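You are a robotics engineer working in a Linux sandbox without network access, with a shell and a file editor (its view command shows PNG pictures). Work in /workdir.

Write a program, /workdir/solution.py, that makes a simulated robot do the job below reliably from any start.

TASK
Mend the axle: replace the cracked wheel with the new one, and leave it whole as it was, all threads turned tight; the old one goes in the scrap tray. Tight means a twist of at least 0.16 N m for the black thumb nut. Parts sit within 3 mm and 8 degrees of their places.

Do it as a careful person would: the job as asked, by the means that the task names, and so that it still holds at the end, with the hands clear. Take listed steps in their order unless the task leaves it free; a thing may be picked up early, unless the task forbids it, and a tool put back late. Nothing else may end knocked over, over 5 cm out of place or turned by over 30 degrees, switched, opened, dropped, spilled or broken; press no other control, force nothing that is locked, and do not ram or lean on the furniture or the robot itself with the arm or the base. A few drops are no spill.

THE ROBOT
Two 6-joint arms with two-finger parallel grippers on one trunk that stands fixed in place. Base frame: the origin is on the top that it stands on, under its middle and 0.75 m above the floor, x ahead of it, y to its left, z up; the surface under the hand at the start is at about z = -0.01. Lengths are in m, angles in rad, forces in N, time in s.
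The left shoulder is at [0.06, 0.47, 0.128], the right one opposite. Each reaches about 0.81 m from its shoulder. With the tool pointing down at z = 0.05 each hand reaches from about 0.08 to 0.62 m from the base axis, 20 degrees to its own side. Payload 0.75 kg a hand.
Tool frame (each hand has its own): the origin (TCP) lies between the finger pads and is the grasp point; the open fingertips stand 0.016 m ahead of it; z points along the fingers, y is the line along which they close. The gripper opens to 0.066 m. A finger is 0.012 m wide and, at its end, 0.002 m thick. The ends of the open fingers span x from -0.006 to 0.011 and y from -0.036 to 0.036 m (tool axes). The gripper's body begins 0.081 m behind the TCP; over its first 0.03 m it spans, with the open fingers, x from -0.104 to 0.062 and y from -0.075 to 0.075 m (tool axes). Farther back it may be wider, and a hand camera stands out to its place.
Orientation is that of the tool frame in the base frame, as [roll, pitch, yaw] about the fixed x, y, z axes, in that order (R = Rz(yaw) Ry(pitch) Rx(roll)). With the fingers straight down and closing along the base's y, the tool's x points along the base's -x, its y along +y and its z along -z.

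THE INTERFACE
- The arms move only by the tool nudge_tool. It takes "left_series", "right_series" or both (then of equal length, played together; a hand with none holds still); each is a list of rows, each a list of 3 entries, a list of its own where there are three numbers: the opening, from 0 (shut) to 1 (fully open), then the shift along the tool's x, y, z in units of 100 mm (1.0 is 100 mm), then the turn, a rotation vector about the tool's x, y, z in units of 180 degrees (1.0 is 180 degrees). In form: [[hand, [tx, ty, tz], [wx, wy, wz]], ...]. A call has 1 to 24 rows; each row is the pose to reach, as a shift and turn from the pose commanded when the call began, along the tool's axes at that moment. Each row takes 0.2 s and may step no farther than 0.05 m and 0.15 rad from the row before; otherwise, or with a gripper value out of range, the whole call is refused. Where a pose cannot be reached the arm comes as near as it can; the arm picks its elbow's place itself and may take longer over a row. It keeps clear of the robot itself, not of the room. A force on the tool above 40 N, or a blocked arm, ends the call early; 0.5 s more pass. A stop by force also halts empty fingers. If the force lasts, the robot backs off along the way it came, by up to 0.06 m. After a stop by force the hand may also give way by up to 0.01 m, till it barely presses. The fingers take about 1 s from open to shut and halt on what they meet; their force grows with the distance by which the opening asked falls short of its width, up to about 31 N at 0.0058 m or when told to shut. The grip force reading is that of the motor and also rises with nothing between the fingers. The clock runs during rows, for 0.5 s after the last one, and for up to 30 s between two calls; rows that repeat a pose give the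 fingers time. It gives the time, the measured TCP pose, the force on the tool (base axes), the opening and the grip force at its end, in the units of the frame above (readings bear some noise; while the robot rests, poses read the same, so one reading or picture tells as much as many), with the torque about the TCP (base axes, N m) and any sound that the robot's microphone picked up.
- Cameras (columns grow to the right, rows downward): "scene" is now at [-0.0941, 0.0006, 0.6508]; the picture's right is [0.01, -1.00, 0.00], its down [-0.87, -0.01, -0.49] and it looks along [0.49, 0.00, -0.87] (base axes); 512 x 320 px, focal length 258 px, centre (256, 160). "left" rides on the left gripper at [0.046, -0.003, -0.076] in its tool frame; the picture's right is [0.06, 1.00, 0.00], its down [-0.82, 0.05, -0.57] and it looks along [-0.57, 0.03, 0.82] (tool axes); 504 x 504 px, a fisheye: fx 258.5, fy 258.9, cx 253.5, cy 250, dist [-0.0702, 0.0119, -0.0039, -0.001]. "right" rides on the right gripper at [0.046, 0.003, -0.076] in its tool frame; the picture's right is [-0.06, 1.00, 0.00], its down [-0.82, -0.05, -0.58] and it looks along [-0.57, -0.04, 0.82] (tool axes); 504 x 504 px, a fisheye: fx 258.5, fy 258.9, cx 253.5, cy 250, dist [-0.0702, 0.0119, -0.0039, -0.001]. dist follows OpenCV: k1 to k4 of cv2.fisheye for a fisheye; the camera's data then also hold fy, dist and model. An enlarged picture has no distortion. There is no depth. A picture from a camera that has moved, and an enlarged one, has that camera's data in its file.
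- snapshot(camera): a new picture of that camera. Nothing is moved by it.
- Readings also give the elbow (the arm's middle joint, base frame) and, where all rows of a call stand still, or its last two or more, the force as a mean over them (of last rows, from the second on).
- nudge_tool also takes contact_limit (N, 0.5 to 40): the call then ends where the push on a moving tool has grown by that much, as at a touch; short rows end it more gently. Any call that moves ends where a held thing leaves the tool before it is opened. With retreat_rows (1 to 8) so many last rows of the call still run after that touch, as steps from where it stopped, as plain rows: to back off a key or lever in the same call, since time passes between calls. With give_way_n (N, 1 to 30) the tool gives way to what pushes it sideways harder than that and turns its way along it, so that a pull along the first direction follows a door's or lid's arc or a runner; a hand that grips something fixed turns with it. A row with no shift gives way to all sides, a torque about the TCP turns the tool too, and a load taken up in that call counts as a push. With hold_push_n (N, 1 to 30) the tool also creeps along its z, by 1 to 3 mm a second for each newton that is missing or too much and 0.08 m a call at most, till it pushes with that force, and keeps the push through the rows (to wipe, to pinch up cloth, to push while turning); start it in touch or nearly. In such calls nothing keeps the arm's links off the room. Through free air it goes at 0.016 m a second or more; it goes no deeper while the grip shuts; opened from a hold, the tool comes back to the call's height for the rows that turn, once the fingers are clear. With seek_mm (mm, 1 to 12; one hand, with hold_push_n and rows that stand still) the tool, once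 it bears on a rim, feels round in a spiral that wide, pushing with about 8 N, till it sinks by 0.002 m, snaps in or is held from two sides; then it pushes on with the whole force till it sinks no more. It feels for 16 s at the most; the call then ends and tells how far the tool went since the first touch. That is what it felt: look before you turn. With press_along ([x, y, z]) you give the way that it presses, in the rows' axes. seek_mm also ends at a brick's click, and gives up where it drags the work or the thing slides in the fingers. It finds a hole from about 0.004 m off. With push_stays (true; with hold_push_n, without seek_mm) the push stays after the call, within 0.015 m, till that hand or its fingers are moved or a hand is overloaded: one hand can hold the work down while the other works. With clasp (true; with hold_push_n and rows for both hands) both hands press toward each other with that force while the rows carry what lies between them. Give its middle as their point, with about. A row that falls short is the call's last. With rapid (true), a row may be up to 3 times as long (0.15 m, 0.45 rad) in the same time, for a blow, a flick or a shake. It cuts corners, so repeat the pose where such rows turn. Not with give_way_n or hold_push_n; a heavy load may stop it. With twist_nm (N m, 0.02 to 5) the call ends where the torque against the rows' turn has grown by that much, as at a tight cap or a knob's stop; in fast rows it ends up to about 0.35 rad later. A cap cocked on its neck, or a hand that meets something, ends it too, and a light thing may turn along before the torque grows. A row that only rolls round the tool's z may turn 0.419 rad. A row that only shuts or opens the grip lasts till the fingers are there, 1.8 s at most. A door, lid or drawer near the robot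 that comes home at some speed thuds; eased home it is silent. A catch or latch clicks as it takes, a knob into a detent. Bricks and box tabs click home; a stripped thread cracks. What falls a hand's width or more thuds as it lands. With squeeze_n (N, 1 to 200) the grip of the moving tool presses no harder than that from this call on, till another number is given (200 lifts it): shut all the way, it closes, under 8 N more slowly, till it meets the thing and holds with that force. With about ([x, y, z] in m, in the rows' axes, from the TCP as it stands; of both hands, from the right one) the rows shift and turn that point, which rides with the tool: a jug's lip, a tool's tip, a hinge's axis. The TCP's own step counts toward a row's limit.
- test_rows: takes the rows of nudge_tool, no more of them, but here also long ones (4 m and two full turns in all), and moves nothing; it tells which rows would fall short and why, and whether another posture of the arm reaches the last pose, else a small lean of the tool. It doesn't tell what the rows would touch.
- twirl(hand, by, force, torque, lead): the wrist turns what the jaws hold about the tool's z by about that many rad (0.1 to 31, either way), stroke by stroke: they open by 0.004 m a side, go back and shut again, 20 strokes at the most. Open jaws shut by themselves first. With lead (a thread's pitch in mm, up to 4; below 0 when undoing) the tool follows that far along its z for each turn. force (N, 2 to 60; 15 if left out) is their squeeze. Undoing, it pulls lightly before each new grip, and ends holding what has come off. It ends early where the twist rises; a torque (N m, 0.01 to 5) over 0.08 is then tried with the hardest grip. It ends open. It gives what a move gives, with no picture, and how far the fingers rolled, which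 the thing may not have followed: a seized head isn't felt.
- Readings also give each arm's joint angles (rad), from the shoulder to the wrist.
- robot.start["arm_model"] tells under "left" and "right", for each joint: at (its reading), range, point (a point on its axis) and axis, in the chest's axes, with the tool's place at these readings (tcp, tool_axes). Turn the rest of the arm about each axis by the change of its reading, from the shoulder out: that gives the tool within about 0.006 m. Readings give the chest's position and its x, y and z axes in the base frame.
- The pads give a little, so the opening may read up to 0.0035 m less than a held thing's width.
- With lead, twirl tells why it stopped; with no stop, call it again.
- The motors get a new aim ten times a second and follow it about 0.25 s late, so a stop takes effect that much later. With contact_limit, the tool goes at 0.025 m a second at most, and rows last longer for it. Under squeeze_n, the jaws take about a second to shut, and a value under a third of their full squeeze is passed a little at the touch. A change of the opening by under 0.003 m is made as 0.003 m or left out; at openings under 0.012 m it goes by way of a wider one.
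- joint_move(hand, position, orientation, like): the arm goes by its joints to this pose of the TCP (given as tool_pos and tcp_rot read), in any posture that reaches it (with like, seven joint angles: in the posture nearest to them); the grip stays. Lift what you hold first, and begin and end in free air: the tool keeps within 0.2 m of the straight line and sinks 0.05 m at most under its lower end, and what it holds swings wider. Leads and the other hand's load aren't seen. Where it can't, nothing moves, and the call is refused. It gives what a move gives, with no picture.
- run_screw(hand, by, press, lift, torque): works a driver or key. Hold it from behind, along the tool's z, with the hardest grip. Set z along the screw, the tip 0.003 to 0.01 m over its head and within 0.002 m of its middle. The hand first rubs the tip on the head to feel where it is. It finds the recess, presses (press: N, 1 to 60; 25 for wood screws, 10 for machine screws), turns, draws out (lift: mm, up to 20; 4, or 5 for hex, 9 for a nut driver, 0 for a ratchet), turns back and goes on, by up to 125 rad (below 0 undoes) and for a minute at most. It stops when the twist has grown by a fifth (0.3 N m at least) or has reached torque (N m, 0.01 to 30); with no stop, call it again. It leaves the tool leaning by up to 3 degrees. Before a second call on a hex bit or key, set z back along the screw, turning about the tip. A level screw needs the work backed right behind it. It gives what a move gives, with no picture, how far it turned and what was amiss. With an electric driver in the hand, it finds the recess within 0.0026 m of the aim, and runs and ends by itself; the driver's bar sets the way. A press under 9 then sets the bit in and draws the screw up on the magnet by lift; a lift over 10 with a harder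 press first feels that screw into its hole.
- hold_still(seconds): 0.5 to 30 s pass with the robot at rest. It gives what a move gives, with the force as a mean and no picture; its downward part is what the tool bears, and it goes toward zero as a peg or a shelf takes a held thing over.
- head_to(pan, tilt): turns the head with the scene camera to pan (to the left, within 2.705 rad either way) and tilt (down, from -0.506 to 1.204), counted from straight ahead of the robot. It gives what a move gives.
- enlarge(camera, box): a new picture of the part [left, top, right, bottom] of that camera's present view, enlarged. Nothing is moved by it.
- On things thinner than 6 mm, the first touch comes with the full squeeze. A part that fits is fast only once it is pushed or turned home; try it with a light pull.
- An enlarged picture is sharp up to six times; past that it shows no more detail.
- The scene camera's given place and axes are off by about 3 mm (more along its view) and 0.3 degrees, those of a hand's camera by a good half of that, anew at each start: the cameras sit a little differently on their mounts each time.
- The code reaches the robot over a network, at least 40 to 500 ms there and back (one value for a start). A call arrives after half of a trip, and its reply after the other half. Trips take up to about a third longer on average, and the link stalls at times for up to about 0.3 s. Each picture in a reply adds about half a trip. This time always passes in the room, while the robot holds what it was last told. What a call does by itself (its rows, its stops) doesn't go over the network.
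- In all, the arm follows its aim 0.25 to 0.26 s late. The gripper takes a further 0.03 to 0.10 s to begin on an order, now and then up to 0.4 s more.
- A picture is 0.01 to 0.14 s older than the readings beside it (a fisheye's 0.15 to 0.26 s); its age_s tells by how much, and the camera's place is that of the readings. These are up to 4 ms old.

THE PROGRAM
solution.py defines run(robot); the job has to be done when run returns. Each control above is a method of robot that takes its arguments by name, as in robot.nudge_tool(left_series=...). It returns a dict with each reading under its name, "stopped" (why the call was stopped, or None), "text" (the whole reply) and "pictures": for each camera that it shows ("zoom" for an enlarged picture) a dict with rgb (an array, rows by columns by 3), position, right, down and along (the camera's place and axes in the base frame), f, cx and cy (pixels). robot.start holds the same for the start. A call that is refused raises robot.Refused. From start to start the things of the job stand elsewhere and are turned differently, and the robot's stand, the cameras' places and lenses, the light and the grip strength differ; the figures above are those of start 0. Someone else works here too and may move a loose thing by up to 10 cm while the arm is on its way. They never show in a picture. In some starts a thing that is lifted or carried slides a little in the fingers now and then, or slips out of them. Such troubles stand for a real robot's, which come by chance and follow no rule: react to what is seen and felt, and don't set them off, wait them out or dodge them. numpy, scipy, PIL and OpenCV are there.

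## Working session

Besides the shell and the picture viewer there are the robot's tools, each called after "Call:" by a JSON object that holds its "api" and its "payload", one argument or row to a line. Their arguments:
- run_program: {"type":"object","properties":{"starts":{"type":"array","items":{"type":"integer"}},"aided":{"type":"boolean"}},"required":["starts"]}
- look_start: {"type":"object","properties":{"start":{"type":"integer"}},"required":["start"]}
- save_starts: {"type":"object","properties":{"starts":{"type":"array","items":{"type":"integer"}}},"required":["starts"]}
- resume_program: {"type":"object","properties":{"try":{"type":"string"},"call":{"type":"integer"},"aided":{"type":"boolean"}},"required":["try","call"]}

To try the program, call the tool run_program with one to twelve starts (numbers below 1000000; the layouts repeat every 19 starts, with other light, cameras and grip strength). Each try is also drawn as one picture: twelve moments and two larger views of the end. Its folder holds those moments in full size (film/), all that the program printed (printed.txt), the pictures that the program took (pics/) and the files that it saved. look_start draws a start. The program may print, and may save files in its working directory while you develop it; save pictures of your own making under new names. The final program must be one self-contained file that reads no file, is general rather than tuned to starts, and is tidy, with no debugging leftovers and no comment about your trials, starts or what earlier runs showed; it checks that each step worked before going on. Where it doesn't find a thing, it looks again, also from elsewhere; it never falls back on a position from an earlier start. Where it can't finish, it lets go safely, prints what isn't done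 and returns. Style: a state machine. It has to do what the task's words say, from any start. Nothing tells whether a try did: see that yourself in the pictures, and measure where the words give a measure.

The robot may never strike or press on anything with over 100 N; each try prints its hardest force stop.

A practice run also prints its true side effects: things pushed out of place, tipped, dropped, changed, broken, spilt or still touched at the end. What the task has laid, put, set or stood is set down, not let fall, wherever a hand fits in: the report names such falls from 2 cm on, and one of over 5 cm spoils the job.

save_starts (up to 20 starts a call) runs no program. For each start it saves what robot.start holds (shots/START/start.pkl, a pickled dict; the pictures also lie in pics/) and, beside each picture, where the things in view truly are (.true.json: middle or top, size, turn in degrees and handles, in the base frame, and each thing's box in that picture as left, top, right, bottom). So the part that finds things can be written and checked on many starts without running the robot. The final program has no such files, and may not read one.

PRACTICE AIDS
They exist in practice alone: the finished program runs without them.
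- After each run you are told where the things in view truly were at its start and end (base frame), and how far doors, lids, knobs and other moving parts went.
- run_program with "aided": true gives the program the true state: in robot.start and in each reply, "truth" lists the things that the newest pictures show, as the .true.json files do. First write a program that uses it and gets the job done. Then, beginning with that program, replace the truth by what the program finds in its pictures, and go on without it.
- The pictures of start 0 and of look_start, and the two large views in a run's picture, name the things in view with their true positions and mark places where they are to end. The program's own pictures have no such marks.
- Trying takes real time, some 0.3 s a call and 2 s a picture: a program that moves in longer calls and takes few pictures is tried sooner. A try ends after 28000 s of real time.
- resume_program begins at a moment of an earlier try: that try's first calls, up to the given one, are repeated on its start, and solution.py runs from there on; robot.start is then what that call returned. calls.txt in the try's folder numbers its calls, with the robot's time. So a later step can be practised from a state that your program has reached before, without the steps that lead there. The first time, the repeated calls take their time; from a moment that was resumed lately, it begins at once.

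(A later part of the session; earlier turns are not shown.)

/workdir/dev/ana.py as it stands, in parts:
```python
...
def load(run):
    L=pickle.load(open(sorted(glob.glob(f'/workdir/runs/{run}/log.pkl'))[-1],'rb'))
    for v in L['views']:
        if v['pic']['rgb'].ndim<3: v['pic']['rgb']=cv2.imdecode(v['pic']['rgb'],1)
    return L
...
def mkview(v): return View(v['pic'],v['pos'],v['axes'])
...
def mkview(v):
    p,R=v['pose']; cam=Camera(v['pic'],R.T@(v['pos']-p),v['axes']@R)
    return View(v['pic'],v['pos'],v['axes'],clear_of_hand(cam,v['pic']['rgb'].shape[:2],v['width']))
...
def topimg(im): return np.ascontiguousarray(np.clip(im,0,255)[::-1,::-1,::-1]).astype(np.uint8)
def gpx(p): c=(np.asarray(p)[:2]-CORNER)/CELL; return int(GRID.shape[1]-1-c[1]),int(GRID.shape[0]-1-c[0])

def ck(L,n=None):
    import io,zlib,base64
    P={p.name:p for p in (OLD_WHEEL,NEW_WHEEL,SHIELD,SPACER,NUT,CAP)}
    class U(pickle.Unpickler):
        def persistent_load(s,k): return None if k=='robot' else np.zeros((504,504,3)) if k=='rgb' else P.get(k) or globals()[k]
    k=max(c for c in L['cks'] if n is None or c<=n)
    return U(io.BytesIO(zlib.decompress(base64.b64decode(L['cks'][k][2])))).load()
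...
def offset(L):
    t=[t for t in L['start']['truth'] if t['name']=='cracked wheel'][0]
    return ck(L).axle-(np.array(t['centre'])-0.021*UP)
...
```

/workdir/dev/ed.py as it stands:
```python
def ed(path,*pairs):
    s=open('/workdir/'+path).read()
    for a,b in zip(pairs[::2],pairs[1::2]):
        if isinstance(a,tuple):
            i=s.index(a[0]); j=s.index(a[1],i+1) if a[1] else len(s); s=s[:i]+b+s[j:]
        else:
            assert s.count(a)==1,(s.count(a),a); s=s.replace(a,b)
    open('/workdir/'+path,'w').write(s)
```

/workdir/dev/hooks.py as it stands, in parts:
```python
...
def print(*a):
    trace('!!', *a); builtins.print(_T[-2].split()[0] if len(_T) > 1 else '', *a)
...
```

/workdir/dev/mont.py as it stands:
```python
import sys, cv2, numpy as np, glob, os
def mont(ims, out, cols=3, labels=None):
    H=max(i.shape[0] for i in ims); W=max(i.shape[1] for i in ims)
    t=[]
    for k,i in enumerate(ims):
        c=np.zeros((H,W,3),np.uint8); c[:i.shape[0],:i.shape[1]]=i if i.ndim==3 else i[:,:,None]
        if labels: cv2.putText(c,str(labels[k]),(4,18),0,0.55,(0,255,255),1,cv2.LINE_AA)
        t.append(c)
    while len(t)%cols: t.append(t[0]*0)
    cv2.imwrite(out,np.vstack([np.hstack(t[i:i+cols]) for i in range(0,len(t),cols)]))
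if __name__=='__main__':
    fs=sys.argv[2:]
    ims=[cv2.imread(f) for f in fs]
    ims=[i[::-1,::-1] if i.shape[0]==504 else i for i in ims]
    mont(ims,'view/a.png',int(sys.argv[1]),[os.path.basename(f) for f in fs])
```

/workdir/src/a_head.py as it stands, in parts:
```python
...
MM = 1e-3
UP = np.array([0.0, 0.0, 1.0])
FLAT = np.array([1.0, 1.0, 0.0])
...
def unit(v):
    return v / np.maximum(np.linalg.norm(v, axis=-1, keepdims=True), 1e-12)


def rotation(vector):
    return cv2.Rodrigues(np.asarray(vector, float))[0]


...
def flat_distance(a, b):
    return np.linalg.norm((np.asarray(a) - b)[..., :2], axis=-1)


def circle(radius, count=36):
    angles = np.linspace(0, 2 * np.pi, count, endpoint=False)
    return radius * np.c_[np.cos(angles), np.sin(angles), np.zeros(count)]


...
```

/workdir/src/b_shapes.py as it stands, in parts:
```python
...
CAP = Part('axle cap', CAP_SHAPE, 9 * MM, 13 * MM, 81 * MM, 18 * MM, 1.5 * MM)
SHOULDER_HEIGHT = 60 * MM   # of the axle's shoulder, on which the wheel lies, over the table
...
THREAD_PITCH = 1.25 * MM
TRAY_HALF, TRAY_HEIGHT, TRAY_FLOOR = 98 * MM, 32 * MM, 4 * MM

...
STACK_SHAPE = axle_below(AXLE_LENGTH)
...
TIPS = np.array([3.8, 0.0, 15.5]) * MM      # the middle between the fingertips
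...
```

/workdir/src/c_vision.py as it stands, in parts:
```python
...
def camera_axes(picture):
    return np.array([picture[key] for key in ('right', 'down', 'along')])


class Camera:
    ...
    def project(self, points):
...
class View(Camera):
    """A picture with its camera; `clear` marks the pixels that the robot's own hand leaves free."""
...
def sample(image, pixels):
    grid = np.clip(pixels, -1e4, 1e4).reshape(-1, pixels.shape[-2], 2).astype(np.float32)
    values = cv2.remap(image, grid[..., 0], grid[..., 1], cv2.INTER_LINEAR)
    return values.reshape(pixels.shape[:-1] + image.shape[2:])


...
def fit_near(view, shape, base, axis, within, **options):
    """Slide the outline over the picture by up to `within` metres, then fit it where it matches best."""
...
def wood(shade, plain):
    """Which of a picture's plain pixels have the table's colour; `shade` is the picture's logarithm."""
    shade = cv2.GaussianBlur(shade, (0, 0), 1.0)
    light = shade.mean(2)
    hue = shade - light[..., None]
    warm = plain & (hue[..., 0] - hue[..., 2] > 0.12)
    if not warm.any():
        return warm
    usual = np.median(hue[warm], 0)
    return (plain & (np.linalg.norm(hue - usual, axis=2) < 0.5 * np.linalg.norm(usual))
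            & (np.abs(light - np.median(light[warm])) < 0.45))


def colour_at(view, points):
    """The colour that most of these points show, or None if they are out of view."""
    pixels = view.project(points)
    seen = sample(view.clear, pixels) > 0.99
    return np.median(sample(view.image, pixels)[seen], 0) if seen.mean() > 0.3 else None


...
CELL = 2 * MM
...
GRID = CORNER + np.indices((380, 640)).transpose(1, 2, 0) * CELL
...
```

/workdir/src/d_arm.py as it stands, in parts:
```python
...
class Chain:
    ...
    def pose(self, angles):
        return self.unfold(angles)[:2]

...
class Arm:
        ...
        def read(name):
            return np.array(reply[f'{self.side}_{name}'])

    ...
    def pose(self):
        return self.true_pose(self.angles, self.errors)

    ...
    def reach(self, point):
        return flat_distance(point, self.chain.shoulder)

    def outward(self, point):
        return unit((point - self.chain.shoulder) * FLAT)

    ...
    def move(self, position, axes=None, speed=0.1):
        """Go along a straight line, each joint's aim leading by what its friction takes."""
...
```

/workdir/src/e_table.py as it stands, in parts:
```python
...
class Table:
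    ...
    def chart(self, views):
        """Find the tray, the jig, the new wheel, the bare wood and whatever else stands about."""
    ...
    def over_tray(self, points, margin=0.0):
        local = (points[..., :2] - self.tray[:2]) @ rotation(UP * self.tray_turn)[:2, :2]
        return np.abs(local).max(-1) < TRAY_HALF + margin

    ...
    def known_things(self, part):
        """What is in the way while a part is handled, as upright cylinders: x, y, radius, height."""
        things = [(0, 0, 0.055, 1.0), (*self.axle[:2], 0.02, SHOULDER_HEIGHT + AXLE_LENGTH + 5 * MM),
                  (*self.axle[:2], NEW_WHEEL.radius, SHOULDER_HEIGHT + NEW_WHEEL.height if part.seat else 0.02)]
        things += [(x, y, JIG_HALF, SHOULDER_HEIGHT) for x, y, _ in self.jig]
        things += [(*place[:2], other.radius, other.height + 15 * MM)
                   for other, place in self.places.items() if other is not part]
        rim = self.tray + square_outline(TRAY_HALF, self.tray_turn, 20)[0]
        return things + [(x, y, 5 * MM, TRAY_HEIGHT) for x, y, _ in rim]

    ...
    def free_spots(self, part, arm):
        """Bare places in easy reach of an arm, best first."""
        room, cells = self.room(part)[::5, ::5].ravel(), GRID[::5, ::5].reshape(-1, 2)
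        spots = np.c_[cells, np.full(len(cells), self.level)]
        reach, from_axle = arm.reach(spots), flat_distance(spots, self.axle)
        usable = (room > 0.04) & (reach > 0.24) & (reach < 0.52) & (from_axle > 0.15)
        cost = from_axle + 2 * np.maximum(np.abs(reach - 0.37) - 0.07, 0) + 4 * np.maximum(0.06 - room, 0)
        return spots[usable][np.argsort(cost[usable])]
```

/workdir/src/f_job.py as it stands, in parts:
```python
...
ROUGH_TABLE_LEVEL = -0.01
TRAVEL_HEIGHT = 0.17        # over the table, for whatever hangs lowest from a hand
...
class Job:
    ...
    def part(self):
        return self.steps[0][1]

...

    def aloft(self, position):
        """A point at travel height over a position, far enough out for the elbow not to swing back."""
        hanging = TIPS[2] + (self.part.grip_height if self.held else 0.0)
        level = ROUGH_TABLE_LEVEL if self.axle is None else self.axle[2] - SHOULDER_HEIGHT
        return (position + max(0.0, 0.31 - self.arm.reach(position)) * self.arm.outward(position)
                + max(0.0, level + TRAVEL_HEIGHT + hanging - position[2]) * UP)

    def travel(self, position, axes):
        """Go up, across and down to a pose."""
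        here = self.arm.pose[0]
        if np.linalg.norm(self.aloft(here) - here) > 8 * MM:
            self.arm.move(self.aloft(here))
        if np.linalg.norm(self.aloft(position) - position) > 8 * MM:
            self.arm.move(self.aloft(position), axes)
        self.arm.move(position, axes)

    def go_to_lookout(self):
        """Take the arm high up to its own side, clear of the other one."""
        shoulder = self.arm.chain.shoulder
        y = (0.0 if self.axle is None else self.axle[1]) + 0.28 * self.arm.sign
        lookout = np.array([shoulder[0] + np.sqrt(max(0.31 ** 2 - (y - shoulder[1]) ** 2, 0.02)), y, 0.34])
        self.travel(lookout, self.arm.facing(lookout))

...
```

View /workdir/view/a.png

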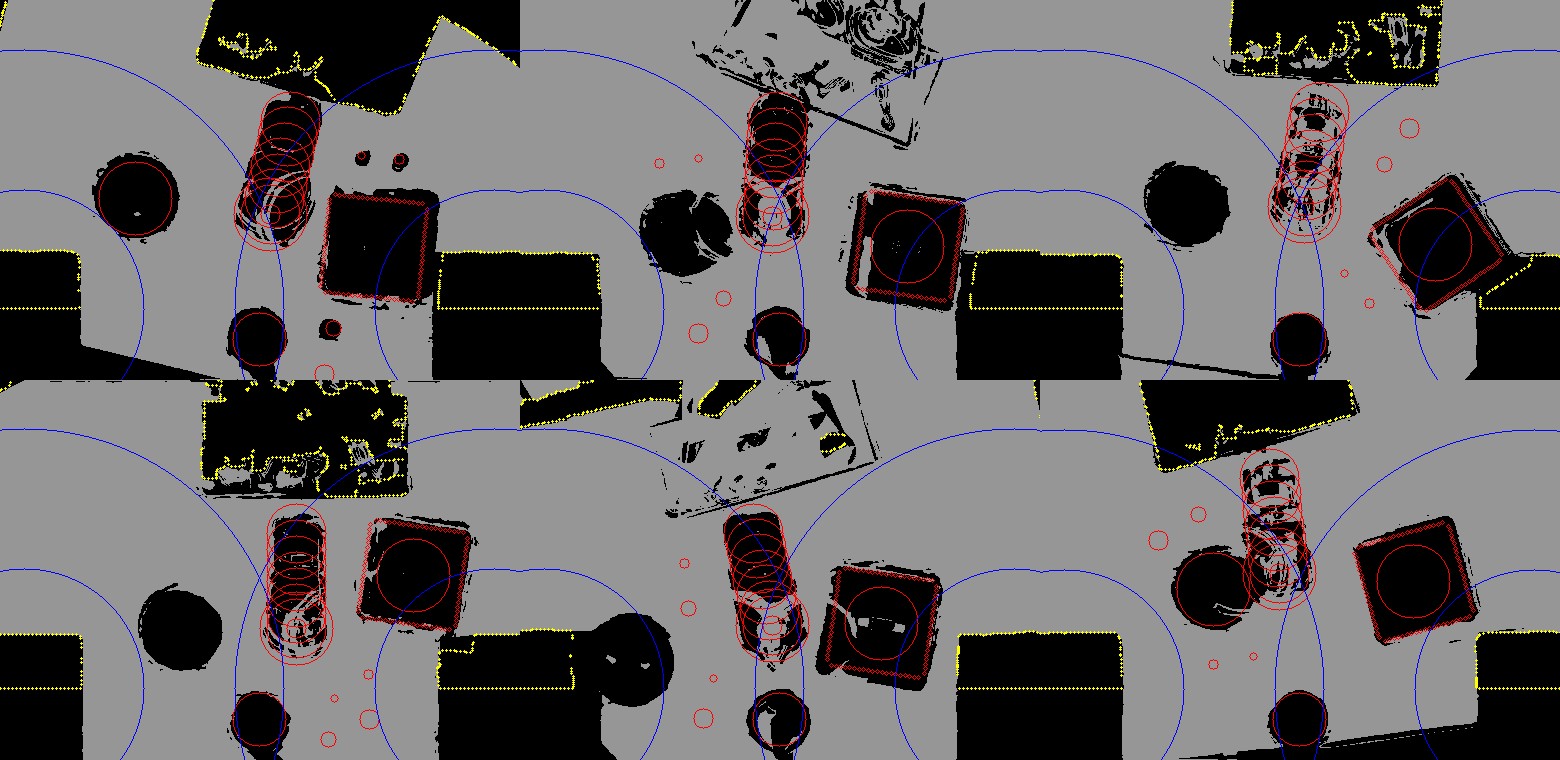

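```bash
cd /workdir && ls runs/027_start10/pics | grep scene | head -3; cat >> dev/ana.py <<'E'
def scene_view(r,job,k=1):
    f=sorted(glob.glob(f'/workdir/runs/{r}/pics/*scene.png')); f=[x for x in f if not x.endswith('/000_scene.png')][k-1]
    d=json.load(open(f[:-4]+'.json')); d['rgb']=cv2.imread(f)[...,::-1]
    return View(d,np.array(d['position'])+job.head_shift,camera_axes(d))
E
cat > /tmp/a.py <<'E'
exec(open('dev/ana.py').read())
for r in sorted(glob.glob('runs/02[67]_*')):
    if r[5:] in('026_start2','026_start5','026_start6'): continue
    L=load(r[5:]); job=ck(L,70); t=job.table; off=offset(L)
    lf=[x for x in L['start']['truth'] if x['name']=='wheel leaflet'][0]
    loc=(GRID-(np.array(lf['centre'])+off)[:2])@rotation(UP*np.radians(lf['yaw']))[:2,:2]; leaf=(np.abs(loc)<[.2,.09]).all(-1)
    tab=(GRID[...,0]>0.2)&(GRID[...,0]<.4)&~t.over_tray(GRID,.05)&(np.abs(GRID[...,1])<.5)
    for x,y,rad,h in t.known_things(CAP): tab&=flat_distance(GRID,[x,y])>rad*1.8
    V=[mkview(v) for v in L['views'] if 'SURVEY' in v['tag']]; V=[V[2],V[5]]
    if '027' in r: V.append(scene_view(r[5:],job))
    s=r[9:]
    for v in V:
        P=np.dstack([GRID,np.full(GRID.shape[:2],t.level)]); px=v.project(P); seen=(sample(v.clear,px)>.99)&(unit(v.position-P)[...,2]>.62)
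        sh=cv2.GaussianBlur(np.log(sample(v.image,px)+25),(0,0),1); li=sh.mean(2); hue=sh-li[...,None]; u=np.median(hue[tab&seen],0); d=np.linalg.norm(hue-u,axis=2)
        s+=f' | u {np.linalg.norm(u):.2f} tab {np.percentile(d[tab&seen],[90,98]).round(2)} leaf {np.percentile(d[leaf&seen],[20,50]).round(2) if (leaf&seen).any() else 0}'
    print(s,getattr(job,'head_shift',np.zeros(3))[:2]*1e3)
E
python /tmp/a.py
```

```text
000_scene.json
000_scene.png
070_scene.json
start1 | u 0.25 tab [0.02 0.02] leaf [0.06 0.07] | u 0.22 tab [0.01 0.02] leaf [0.06 0.06] [0. 0.]
start3 | u 0.30 tab [0.02 0.03] leaf [0.14 0.18] | u 0.28 tab [0.02 0.23] leaf [0.16 0.17] [0. 0.]
start4 | u 0.26 tab [0.02 0.02] leaf [0.17 0.21] | u 0.32 tab [0.02 0.03] leaf [0.19 0.21] [0. 0.]
numpy/_core/fromnumeric.py:3860: RuntimeWarning: Mean of empty slice.
  return _methods._mean(a, axis=axis, dtype=dtype,
numpy/_core/_methods.py:136: RuntimeWarning: invalid value encountered in divide
  ret = um.true_divide(
Traceback (most recent call last):
  File "/tmp/a.py", line 15, in <module>
    s+=f' | u {np.linalg.norm(u):.2f} tab {np.percentile(d[tab&seen],[90,98]).round(2)} leaf {np.percentile(d[leaf&seen],[20,50]).round(2) if (leaf&seen).any() else 0}'
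                                           ~~~~~~~~~~~~~^^^^^^^^^^^^^^^^^^^^^
IndexError: index -1 is out of bounds for axis 0 with size 0
```

```bash
cd /workdir && sed -i "s|        s+=f' . u|        if (tab\&seen).any(): s+=f' \| u|" /tmp/a.py && python /tmp/a.py 2>/dev/null
```

```text
start1 | u 0.25 tab [0.02 0.02] leaf [0.06 0.07] | u 0.22 tab [0.01 0.02] leaf [0.06 0.06] [0. 0.]
start3 | u 0.30 tab [0.02 0.03] leaf [0.14 0.18] | u 0.28 tab [0.02 0.23] leaf [0.16 0.17] [0. 0.]
start4 | u 0.26 tab [0.02 0.02] leaf [0.17 0.21] | u 0.32 tab [0.02 0.03] leaf [0.19 0.21] [0. 0.]
start10 | u 0.29 tab [0.02 0.02] leaf [0.12 0.14] | u 0.33 tab [0.01 0.02] leaf [0.13 0.14] [-0.  0.]
start11 | u 0.33 tab [0.02 0.03] leaf [0.19 0.21] | u 0.34 tab [0.02 0.03] leaf [0.21 0.22] | u 0.35 tab [0.03 0.04] leaf [0.18 0.2 ] [-4.19 -0.92]
start2 | u 0.25 tab [0.02 0.03] leaf [0.18 0.2 ] | u 0.32 tab [0.03 0.31] leaf [0.19 0.23] | u 0.36 tab [0.03 0.03] leaf [0.21 0.23] [4.64 2.63]
start5 | u 0.34 tab [0.32 0.63] leaf [0.16 0.17] | u 0.29 tab [0.02 0.03] leaf [0.12 0.15] | u 0.30 tab [0.02 0.02] leaf [0.12 0.15] [-10.99  -4.11]
start6 | u 0.17 tab [0.01 0.02] leaf [0.12 0.13] | u 0.17 tab [0.01 0.01] leaf [0.11 0.12] | u 0.24 tab [0.01 0.02] leaf [0.12 0.14] [-4.44  1.89]
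start7 | u 0.26 tab [0.02 0.23] leaf [0.12 0.13] | u 0.16 tab [0.02 0.02] leaf [0.11 0.11] | u 0.26 tab [0.02 0.02] leaf [0.11 0.14] [-3.95  1.69]
start8 | u 0.40 tab [0.02 0.03] leaf [0.22 0.24] | u 0.29 tab [0.02 0.03] leaf [0.2  0.21] | u 0.24 tab [0.03 0.03] leaf [0.2  0.22] [-0.07  2.75]
start9 | u 0.15 tab [0.01 0.16] leaf [0.09 0.11] | u 0.18 tab [0.01 0.02] leaf [0.12 0.12] | u 0.15 tab [0.01 0.02] leaf [0.09 0.11] [-3.63  2.04]
```

```bash
cd /workdir && cat > /tmp/e.py <<'E'
exec(open('dev/ed.py').read())
ed('src/c_vision.py',
("    shade = cv2.GaussianBlur(shade, (0, 0), 1.0)","def colour_at"),'''    if not plain.any():
        return plain
    shade = cv2.GaussianBlur(shade, (0, 0), 1.0)
    light = shade.mean(2)
    hue = shade - light[..., None]
    warmth = hue[..., 0] - hue[..., 2]
    warm = plain & (warmth >= np.median(warmth[plain]))
    return (plain & (np.linalg.norm(hue - np.median(hue[warm], 0), axis=2) < 0.025 + 0.07 * np.median(warmth[warm]))
            & (np.abs(light - np.median(light[warm])) < 0.45))


''')
ed('src/b_shapes.py',"TRAY_HALF, TRAY_HEIGHT","POST_RADIUS, POST_BERTH = 0.055, 0.165  # the foot of the head's post, and how far a travelling hand keeps from it\nTRAY_HALF, TRAY_HEIGHT")
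ed('src/e_table.py',"(0, 0, 0.055, 1.0)","(0, 0, POST_RADIUS, 1.0)","(from_axle > 0.15)","(from_axle > 0.15) & (spots[:, 0] > 0.02)")
ed('src/f_job.py',
("    def aloft","    def go_to_lookout"),'''    def aloft(self, position):
        """A point at travel height over a position: far enough out for the elbow, and clear of the head's post."""
        hanging = TIPS[2] + (self.part.grip_height if self.held else 0.0)
        level = ROUGH_TABLE_LEVEL if self.axle is None else self.axle[2] - SHOULDER_HEIGHT
        position = position + max(0.0, 0.31 - self.arm.reach(position)) * self.arm.outward(position)
        position = position + max(0.0, POST_BERTH - flat_distance(position, 0)) * unit(position * FLAT)
        return position + max(0.0, level + TRAVEL_HEIGHT + hanging - position[2]) * UP

    def travel(self, position, axes):
        """Go up, across and down to a pose."""
        arm = self.arm
        up, over = self.aloft(arm.pose[0]), self.aloft(position)
        if np.linalg.norm(up - arm.pose[0]) > 8 * MM:
            arm.move(up)
        nearest = min(np.linspace(up, over, 12), key=lambda point: flat_distance(point, 0))
        if flat_distance(nearest, 0) < POST_BERTH - 0.015:
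            arm.move(self.aloft(nearest), axes)
        if np.linalg.norm(over - position) > 8 * MM:
            arm.move(over, axes)
        arm.move(position, axes)

''')
E
python /tmp/e.py; cat runs/027_start10/pics/070_scene.json; ls runs/027_start10/pics | grep scene | head -8;  cat > /tmp/a.py <<'E'
exec(open('dev/ana.py').read())
ims=[]
for r in ('027_start9','027_start10','027_start11','027_start6','026_start1','027_start8','027_start2','027_start5','027_start7'):
    L=load(r); job=ck(L,70); t=job.table
    V=[mkview(v) for v in L['views'] if 'SURVEY' in v['tag'] and v['n']<70]
    if '027' in r:
        V.append(scene_view(r,job)); v=V[-1]; f=fit_near(v, STACK_SHAPE, job.axle, UP, 25 * MM, reaches=(3, 2, 2), tilt_sd=1e-4,shift_sd=[0.02, 0.02, 0.01 * MM]); print(r,f.quality)
    t.chart(V)
    im=topimg(np.dstack([t.bare*150.]*3))
    for x,y,rad,h in t.known_things(CAP): cv2.circle(im,gpx((x,y)),int(rad/CELL),(0,0,255),1)
    for c in t.clutter: cv2.circle(im,gpx(c),1,(0,255,255),-1)
    ims.append(im[:,60:-60])
mont(ims,'view/a.png',cols=3)
E
python /tmp/a.py
```

```text
{"position": [-0.2867, 5.2849, 1.6061], "right": [-0.9948, -0.1022, 0.0], "down": [-0.0263, 0.2557, -0.9664], "along": [0.0988, -0.9613, -0.257], "f": 439.6, "cx": 256.0, "cy": 160.0, "age_s": 0.055}000_scene.json
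000_scene.png
070_scene.json
070_scene.png
027_start9 0.6070128565999717
027_start10 0.019440392467463128
027_start11 0.6431107326870051
027_start6 0.7470197016649908
027_start8 0.6089154080861175
027_start2 0.6460803364598474
027_start5 0.5941567690867298
027_start7 0.6857891082763672
```

View /workdir/view/a.png

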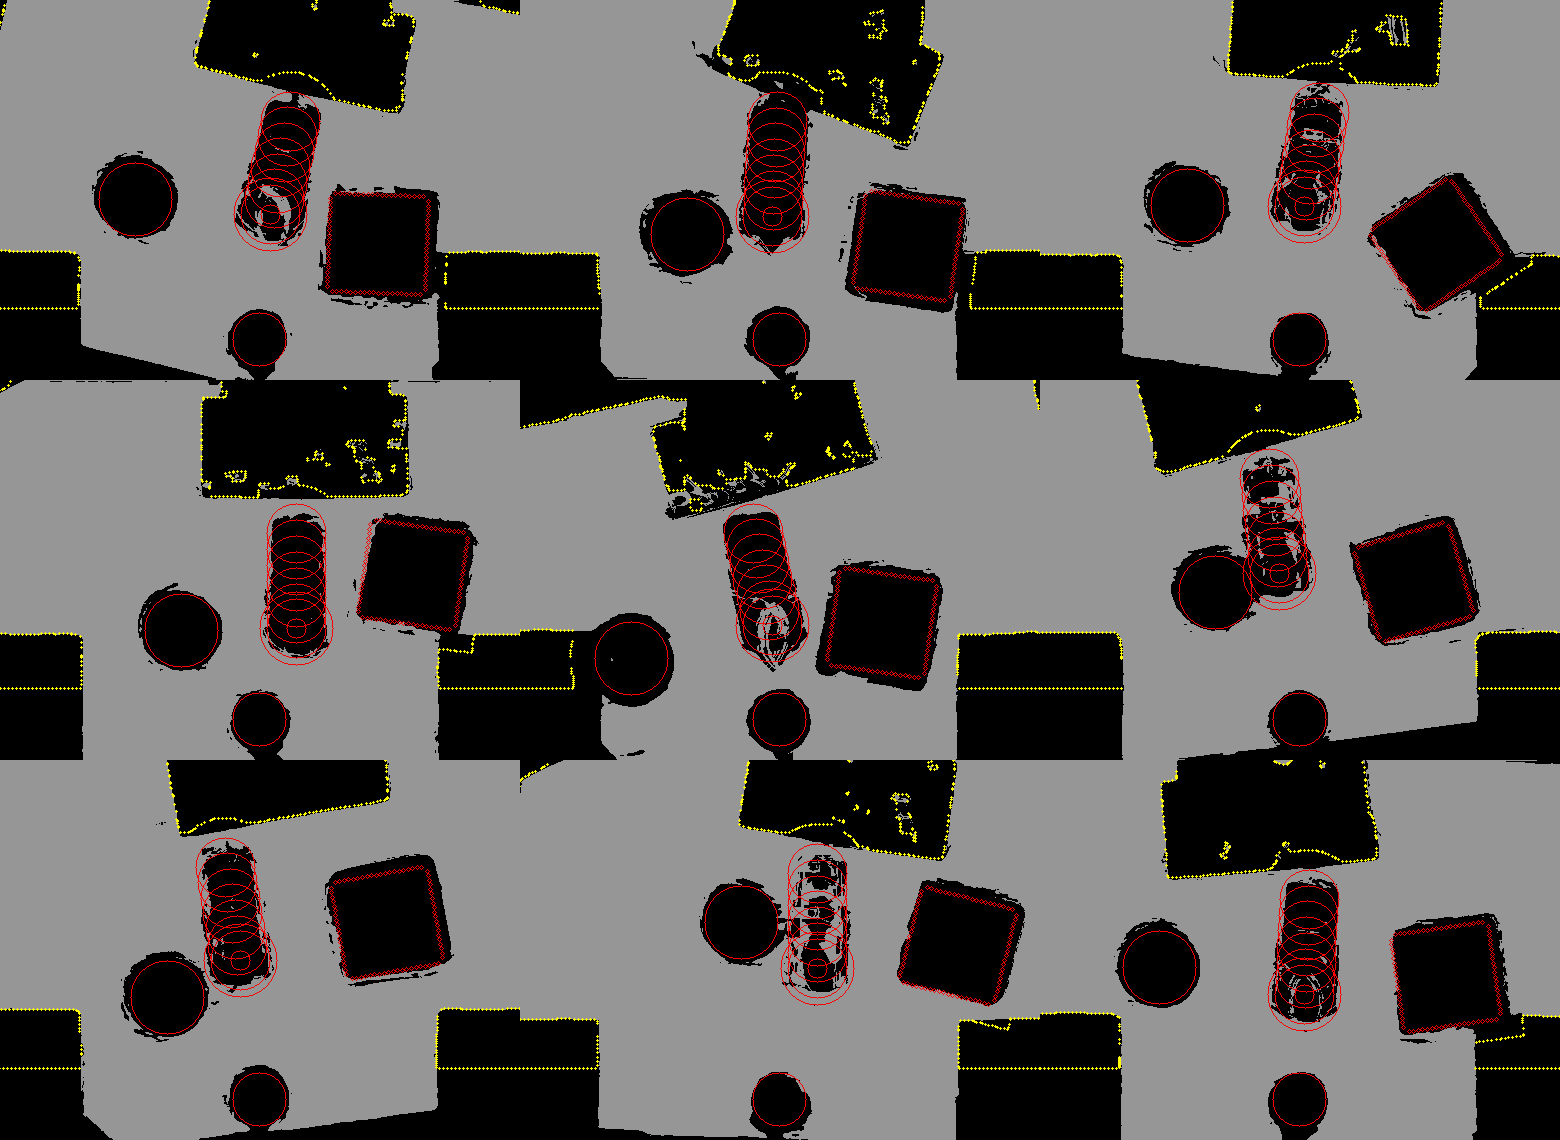

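```bash
cd /workdir && wc -l src/*.py && cat src/a_head.py src/b_shapes.py && cat dev/build.sh dev/hooks.py
```

```text
   59 src/a_head.py
   79 src/b_shapes.py
  318 src/c_vision.py
  350 src/d_arm.py
  115 src/e_table.py
  547 src/f_job.py
 1468 total
"""Mend the axle: take off cap, thumb nut, spacer and dust shield, swap the wheel, and put them back.

Every part is round, so each is located by fitting its circles to the edges in a hand camera's
picture. Each arm first calibrates its joint and camera errors against the assembled axle.
A state machine then works through the steps; each state checks its result before the next begins.
"""
from contextlib import suppress
from dataclasses import dataclass
from enum import Enum, auto

import cv2
import numpy as np
from scipy.optimize import least_squares
from scipy.spatial.transform import Rotation

MM = 1e-3
UP = np.array([0.0, 0.0, 1.0])
FLAT = np.array([1.0, 1.0, 0.0])
FINGERS_DOWN = np.diag([-1.0, 1.0, -1.0])
FULL_OPENING = 0.066


def unit(v):
    return v / np.maximum(np.linalg.norm(v, axis=-1, keepdims=True), 1e-12)


def rotation(vector):
    return cv2.Rodrigues(np.asarray(vector, float))[0]


def rotation_vector(matrix):
    return Rotation.from_matrix(matrix).as_rotvec()


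def turn_between(a, b):
    cross = np.cross(a, b)
    return rotation(unit(cross) * np.arctan2(np.linalg.norm(cross), a @ b))


def flat_distance(a, b):
    return np.linalg.norm((np.asarray(a) - b)[..., :2], axis=-1)


def circle(radius, count=36):
    angles = np.linspace(0, 2 * np.pi, count, endpoint=False)
    return radius * np.c_[np.cos(angles), np.sin(angles), np.zeros(count)]


def square_outline(half, turn, count=60):
    """Points along the sides of a square, and the angles of their normals."""
    side = half * np.c_[np.ones(count), np.linspace(-0.9, 0.9, count), np.zeros(count)]
    angles = turn + np.arange(4) * np.pi / 2
    return np.vstack([side @ rotation(UP * angle).T for angle in angles]), np.repeat(angles, count)


class Trouble(Exception):
    """A step did not work out."""


# ---------------------------------------------------------------------------------------------
# The things


@dataclass(frozen=True)
class Shape:
    """Something round, in mm from its axis and from its underside."""

    rings: tuple = ()   # circular edges: radius, height
    walls: tuple = ()   # cylinders whose sides show: radius, from, to
    solids: tuple = ()  # tubes that hide what is behind them: inner, outer, from, to

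    def __add__(self, other):
        return Shape(self.rings + other.rings, self.walls + other.walls, self.solids + other.solids)

    def raised(self, by):
        return Shape(tuple((r, h + by) for r, h in self.rings),
                     tuple((r, a + by, b + by) for r, a, b in self.walls),
                     tuple((q, r, a + by, b + by) for q, r, a, b in self.solids))


@dataclass(frozen=True)
class Part:
    name: str
    shape: Shape
    radius: float
    height: float           # of its widest upper edge
    seat: float             # of its underside over the axle's shoulder
    grip_width: float
    grip_height: float      # of the fingertips over its underside

    @property
    def opening(self):
        return self.grip_width + 16 * MM


AXLE_SHAPE = Shape(((11, 0), (3, 92), (4, 90.3)), ((4, 2, 89),), ((0, 3.9, 0, 90.3), (0, 3.2, 90, 92)))
WHEEL_SHAPE = Shape(((55.8, 26.9), (64.55, 27), (55.8, 1), (16.1, 41.5), (5.7, 42)), ((16, 24, 41),),
                    ((0, 15.6, 0, 42), (55.8, 64.5, 1, 26.9), (65, 71, 3, 25), (65, 75, 7, 20)))
SHIELD_SHAPE = Shape(((21.25, 0.5), (21.15, 8.5), (4.5, 7.8)), ((21.25, 1, 8),),
                     ((4.5, 20.8, 0.5, 7.8), (6, 20.6, 7, 9)))
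SPACER_SHAPE = Shape(((10, 0.6), (9.4, 10), (5.7, 10)), ((10, 1, 9),), ((0, 10, 0.6, 9.4),))
NUT_SHAPE = Shape(((15.7, 0), (15.7, 14), (4.35, 14)), ((15.9, 1, 13),), ((0, 15.6, 0.3, 14),))
CAP_SHAPE = Shape(((9, 0.3), (9.05, 12), (6, 15)), ((9, 1, 11),), ((0, 8.9, 0, 12), (0, 5.9, 12, 15)))

OLD_WHEEL = Part('cracked wheel', WHEEL_SHAPE, 75 * MM, 27 * MM, 0.0, 32 * MM, 27 * MM)
NEW_WHEEL = Part('new wheel', WHEEL_SHAPE, 75 * MM, 27 * MM, 0.0, 32 * MM, 27 * MM)
SHIELD = Part('dust shield', SHIELD_SHAPE, 21 * MM, 9 * MM, 42 * MM, 42 * MM, 1 * MM)
SPACER = Part('spacer', SPACER_SHAPE, 10 * MM, 10 * MM, 51.2 * MM, 20 * MM, 1.5 * MM)
NUT = Part('thumb nut', NUT_SHAPE, 16 * MM, 14 * MM, 61.3 * MM, 32 * MM, 2 * MM)
CAP = Part('axle cap', CAP_SHAPE, 9 * MM, 13 * MM, 81 * MM, 18 * MM, 1.5 * MM)

SHOULDER_HEIGHT = 60 * MM   # of the axle's shoulder, on which the wheel lies, over the table
AXLE_LENGTH = 92 * MM
JIG_LENGTH, JIG_HALF = 0.22, 0.06    # of the board that holds the axle's blue leg
THREAD_START = 70 * MM      # where the loose nut comes to rest
THREAD_PITCH = 1.25 * MM
POST_RADIUS, POST_BERTH = 0.055, 0.165  # the foot of the head's post, and how far a travelling hand keeps from it
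TRAY_HALF, TRAY_HEIGHT, TRAY_FLOOR = 98 * MM, 32 * MM, 4 * MM


def axle_below(height):
    """The axle with the parts that have their seats under a height."""
    parts = [part for part in (NEW_WHEEL, SHIELD, SPACER, NUT, CAP) if part.seat < height]
    return sum((part.shape.raised(part.seat / MM) for part in parts), AXLE_SHAPE)


STACK_SHAPE = axle_below(AXLE_LENGTH)

# A finger as its hand's camera sees it, in the tool's axes with y counted from the pad.
FINGER = np.array([(-60, 8, -72), (-26, 6.5, -54), (-13.4, 3.28, -18.6), (-1.25, -0.14, 15), (8.8, -0.03, 15.4),
                   (8.35, 1.89, 15.85), (15.3, 17.04, -18.6), (32, 13, -54), (35, 80, -54), (-60, 80, -72)]) * MM
FINGER_EDGES = ((2, 16), (3, 6), (5, 16))   # its sharp edges: first corner, number of samples
TIPS = np.array([3.8, 0.0, 15.5]) * MM      # the middle between the fingertips
# The hand's bulk in layers: x from, x to, half width, share of the opening that adds to it, z.
HAND_LAYERS = ((-2, 10, 5, 0.5, 16), (-8, 13, 11, 0.5, 5), (-14, 16, 19, 0.5, -10), (-28, 33, 30, 0.5, -25),
               (-60, 68, 75, 0, -54), (-104, 68, 75, 0, -75))


#!/bin/bash
# usage: build.sh [RUN CALL] ; env STOP='python expr'
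cd /workdir; cat src/*.py dev/hooks.py > solution.py
if [ -n "$1" ]; then python - "$1" "$2" >> solution.py <<'P'
import sys,glob,pickle
L=pickle.load(open(sorted(glob.glob(f'runs/{sys.argv[1]}*/log.pkl'))[-1],'rb')); print('CK =',repr(L['cks'][int(sys.argv[2])]))
P
fi
[ -n "$STOP" ] && echo "STOP = lambda job, state: $STOP" >> solution.py
[ -n "$EXP" ] && cat $EXP >> solution.py
python -c "import solution"

# ---- dev hooks
import pickle, traceback, base64, zlib, sys, io
np.set_printoptions(precision=1, suppress=True, linewidth=200)
_T = []
def trace(*a): _T.append(' '.join(map(str, a)))
import builtins
def print(*a):
    trace('!!', *a); builtins.print(_T[-2].split()[0] if len(_T) > 1 else '', *a)
class Spy:
    def __init__(s, robot):
        s._r = robot; s.start = robot.start; s.Refused = robot.Refused; s.n = 0; s.log = []; s.views = []; s.truth = {}; s.last = robot.start; s.tag = ''; s.cks = {}
        s._truth(robot.start)
    def _truth(s, rep):
        s.now = {th['name']: th for th in rep.get('truth') or [] if 'centre' in th}
        s.truth.update(s.now)
    def __getattr__(s, name):
        def call(**kw):
            rep = getattr(s._r, name)(**kw); s.n += 1; s._truth(rep)
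            if 'clock' in rep: s.last = rep
            f = sys._getframe(1); st = []
            while f and f.f_code.co_name not in ('advance', 'run'): st.append(f.f_code.co_name); f = f.f_back
            s.stack = '/'.join(x for x in st[::-1] if not x.startswith(('_', '<')) and x not in ('send', 'play', 'ease_by'))
            s.log.append((s.n, name, kw, {k: v for k, v in rep.items() if k != 'pictures'}, s.tag, s.stack))
            extra = [l for l in rep['text'].split('\n') if not l.startswith(('clock', 'left_', 'right_', 'chest', 'head pan', 'left joints allow', 'right joints allow', 'taken', 'hardest press', 'stops so far', 'stopped in')) and 'times; it has' not in l]
            if extra or rep['stopped']: trace(f'  <{s.n} {s.stack}>', (rep['stopped'] or '')[:110], ' | '.join(extra))
            return rep
        return call
    def save(s):
        open('trace.txt', 'w').write('\n'.join(_T) + '\n')
        for v in s.views: v['pic'] = dict(v['pic'], rgb=cv2.imencode('.png', np.asarray(v['pic']['rgb'], np.uint8))[1])
        pickle.dump(dict(log=s.log, views=s.views, start=s.start, cks=s.cks, poses=POSES), open('log.pkl', 'wb'))
POSES = {}
def _wrap(cls, name, after):
    f = getattr(cls, name)
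    def _w(self, *a, **k):
        r = f(self, *a, **k); after(self, r, *a); return r
    setattr(cls, name, _w)
def _view(self, v, picture):
    r = self.robot
    r.views.append(dict(n=r.n, tag=r.tag, stack=r.__dict__.get('stack'), side=self.side, pic=picture, pos=v.position, axes=v.axes, angles=self.angles, errors=self.errors.copy(), pose=self.pose, width=self.width, truth=dict(r.now)))
_wrap(Arm, 'view_of', _view)
def _note(self, r, rep): POSES[self.robot.n] = (self.side, *self.pose, self.force, self.moment, self.width, self.angles)
_wrap(Arm, 'note', _note)
def say(job, *a): trace(f'    [{job.robot.n}]', *a)
_wrap(Job, 'sight_held', lambda j, r: say(j, 'held', j.held.base * 1e3, np.degrees((j.arm.pose[1] @ j.held.axis)[:2]), round(j.held.quality, 2), 'w', round(j.arm.width * 1e3, 1)))
_wrap(Job, 'sight_axle', lambda j, r, v: say(j, 'axle', (r - j.axle) * 1e3))
_wrap(Job, 'sight_on_axle', lambda j, r: say(j, 'on axle', r and ((r[0] - j.axle) * 1e3, round(float(r[1]) * 1e3, 1))))
_wrap(Job, 'tighten', lambda j, r, f: say(j, 'tighten', round(r, 2), 'friction', round(f, 2)))
_wrap(Job, 'plan_grip', lambda j, r, p: say(j, 'plan', j.arm.side, 'lean', j.lean, 'at', p * 1e3, 'yaw', r is not None and round(rotation_vector(r @ j.arm.facing(p, j.lean).T)[2], 1)))
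_wrap(Arm, 'lower', lambda a, r, *k: say(a, 'lower left', round(r * 1e3, 1), a.force))
_wrap(Job, 'calibrate', lambda j, r: say(j, 'axle', j.axle * 1e3, [sum(r[0] is a for r in j.records) for a in j.arms], *[np.degrees(a.errors[:9]) for a in j.arms]))
_wrap(Job, 'survey', lambda j, r: say(j, 'head', j.head_shift * 1e3, 'tray', j.table.tray * 1e3, {p.name: v * 1e3 for p, v in j.table.places.items()}))
_PARTS = {p.name: p for p in (OLD_WHEEL, NEW_WHEEL, SHIELD, SPACER, NUT, CAP)}
_CLASSES = {c.__name__: c for c in (Job, Arm, Chain, Table, Sighting)}
def dump_job(job):
    class P(pickle.Pickler):
        def persistent_id(s, o):
            if isinstance(o, Spy): return 'robot'
            if isinstance(o, Part): return o.name
            if isinstance(o, type) and o.__name__ in _CLASSES: return o.__name__
            if isinstance(o, np.ndarray) and o.shape == (504, 504, 3): return 'rgb'
    b = io.BytesIO(); P(b).dump(job); return base64.b64encode(zlib.compress(b.getvalue()))
def load_job(data, robot):
    class U(pickle.Unpickler):
        def persistent_load(s, k): return robot if k == 'robot' else np.zeros((504, 504, 3)) if k == 'rgb' else _PARTS.get(k) or _CLASSES[k]
    return U(io.BytesIO(zlib.decompress(base64.b64decode(data)))).load()
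CK = None; STOP = lambda job, state: False
def run(robot):
    robot = Spy(robot)
    try:
        if CK: robot.n, name, data = CK; job = load_job(data, robot); state = State[name]
        else: job = Job(robot); state = State.FIND_AXLE
        while state is not State.DONE:
            robot.tag = f'{state.name} {job.part.name if job.steps else ""}'
            robot.cks[robot.n] = (robot.n, state.name, dump_job(job))
            if STOP(job, state): break
            if state is not State.NEXT_STEP: trace(f"[{robot.n}] t={robot.last['clock']:.0f} {robot.tag}")
            state = job.advance(state)
        print('END', robot.n, robot.last['clock'], 'steps left', len(job.steps))
    except Exception:
        traceback.print_exc(file=sys.stdout)
    finally:
        robot.save()
```

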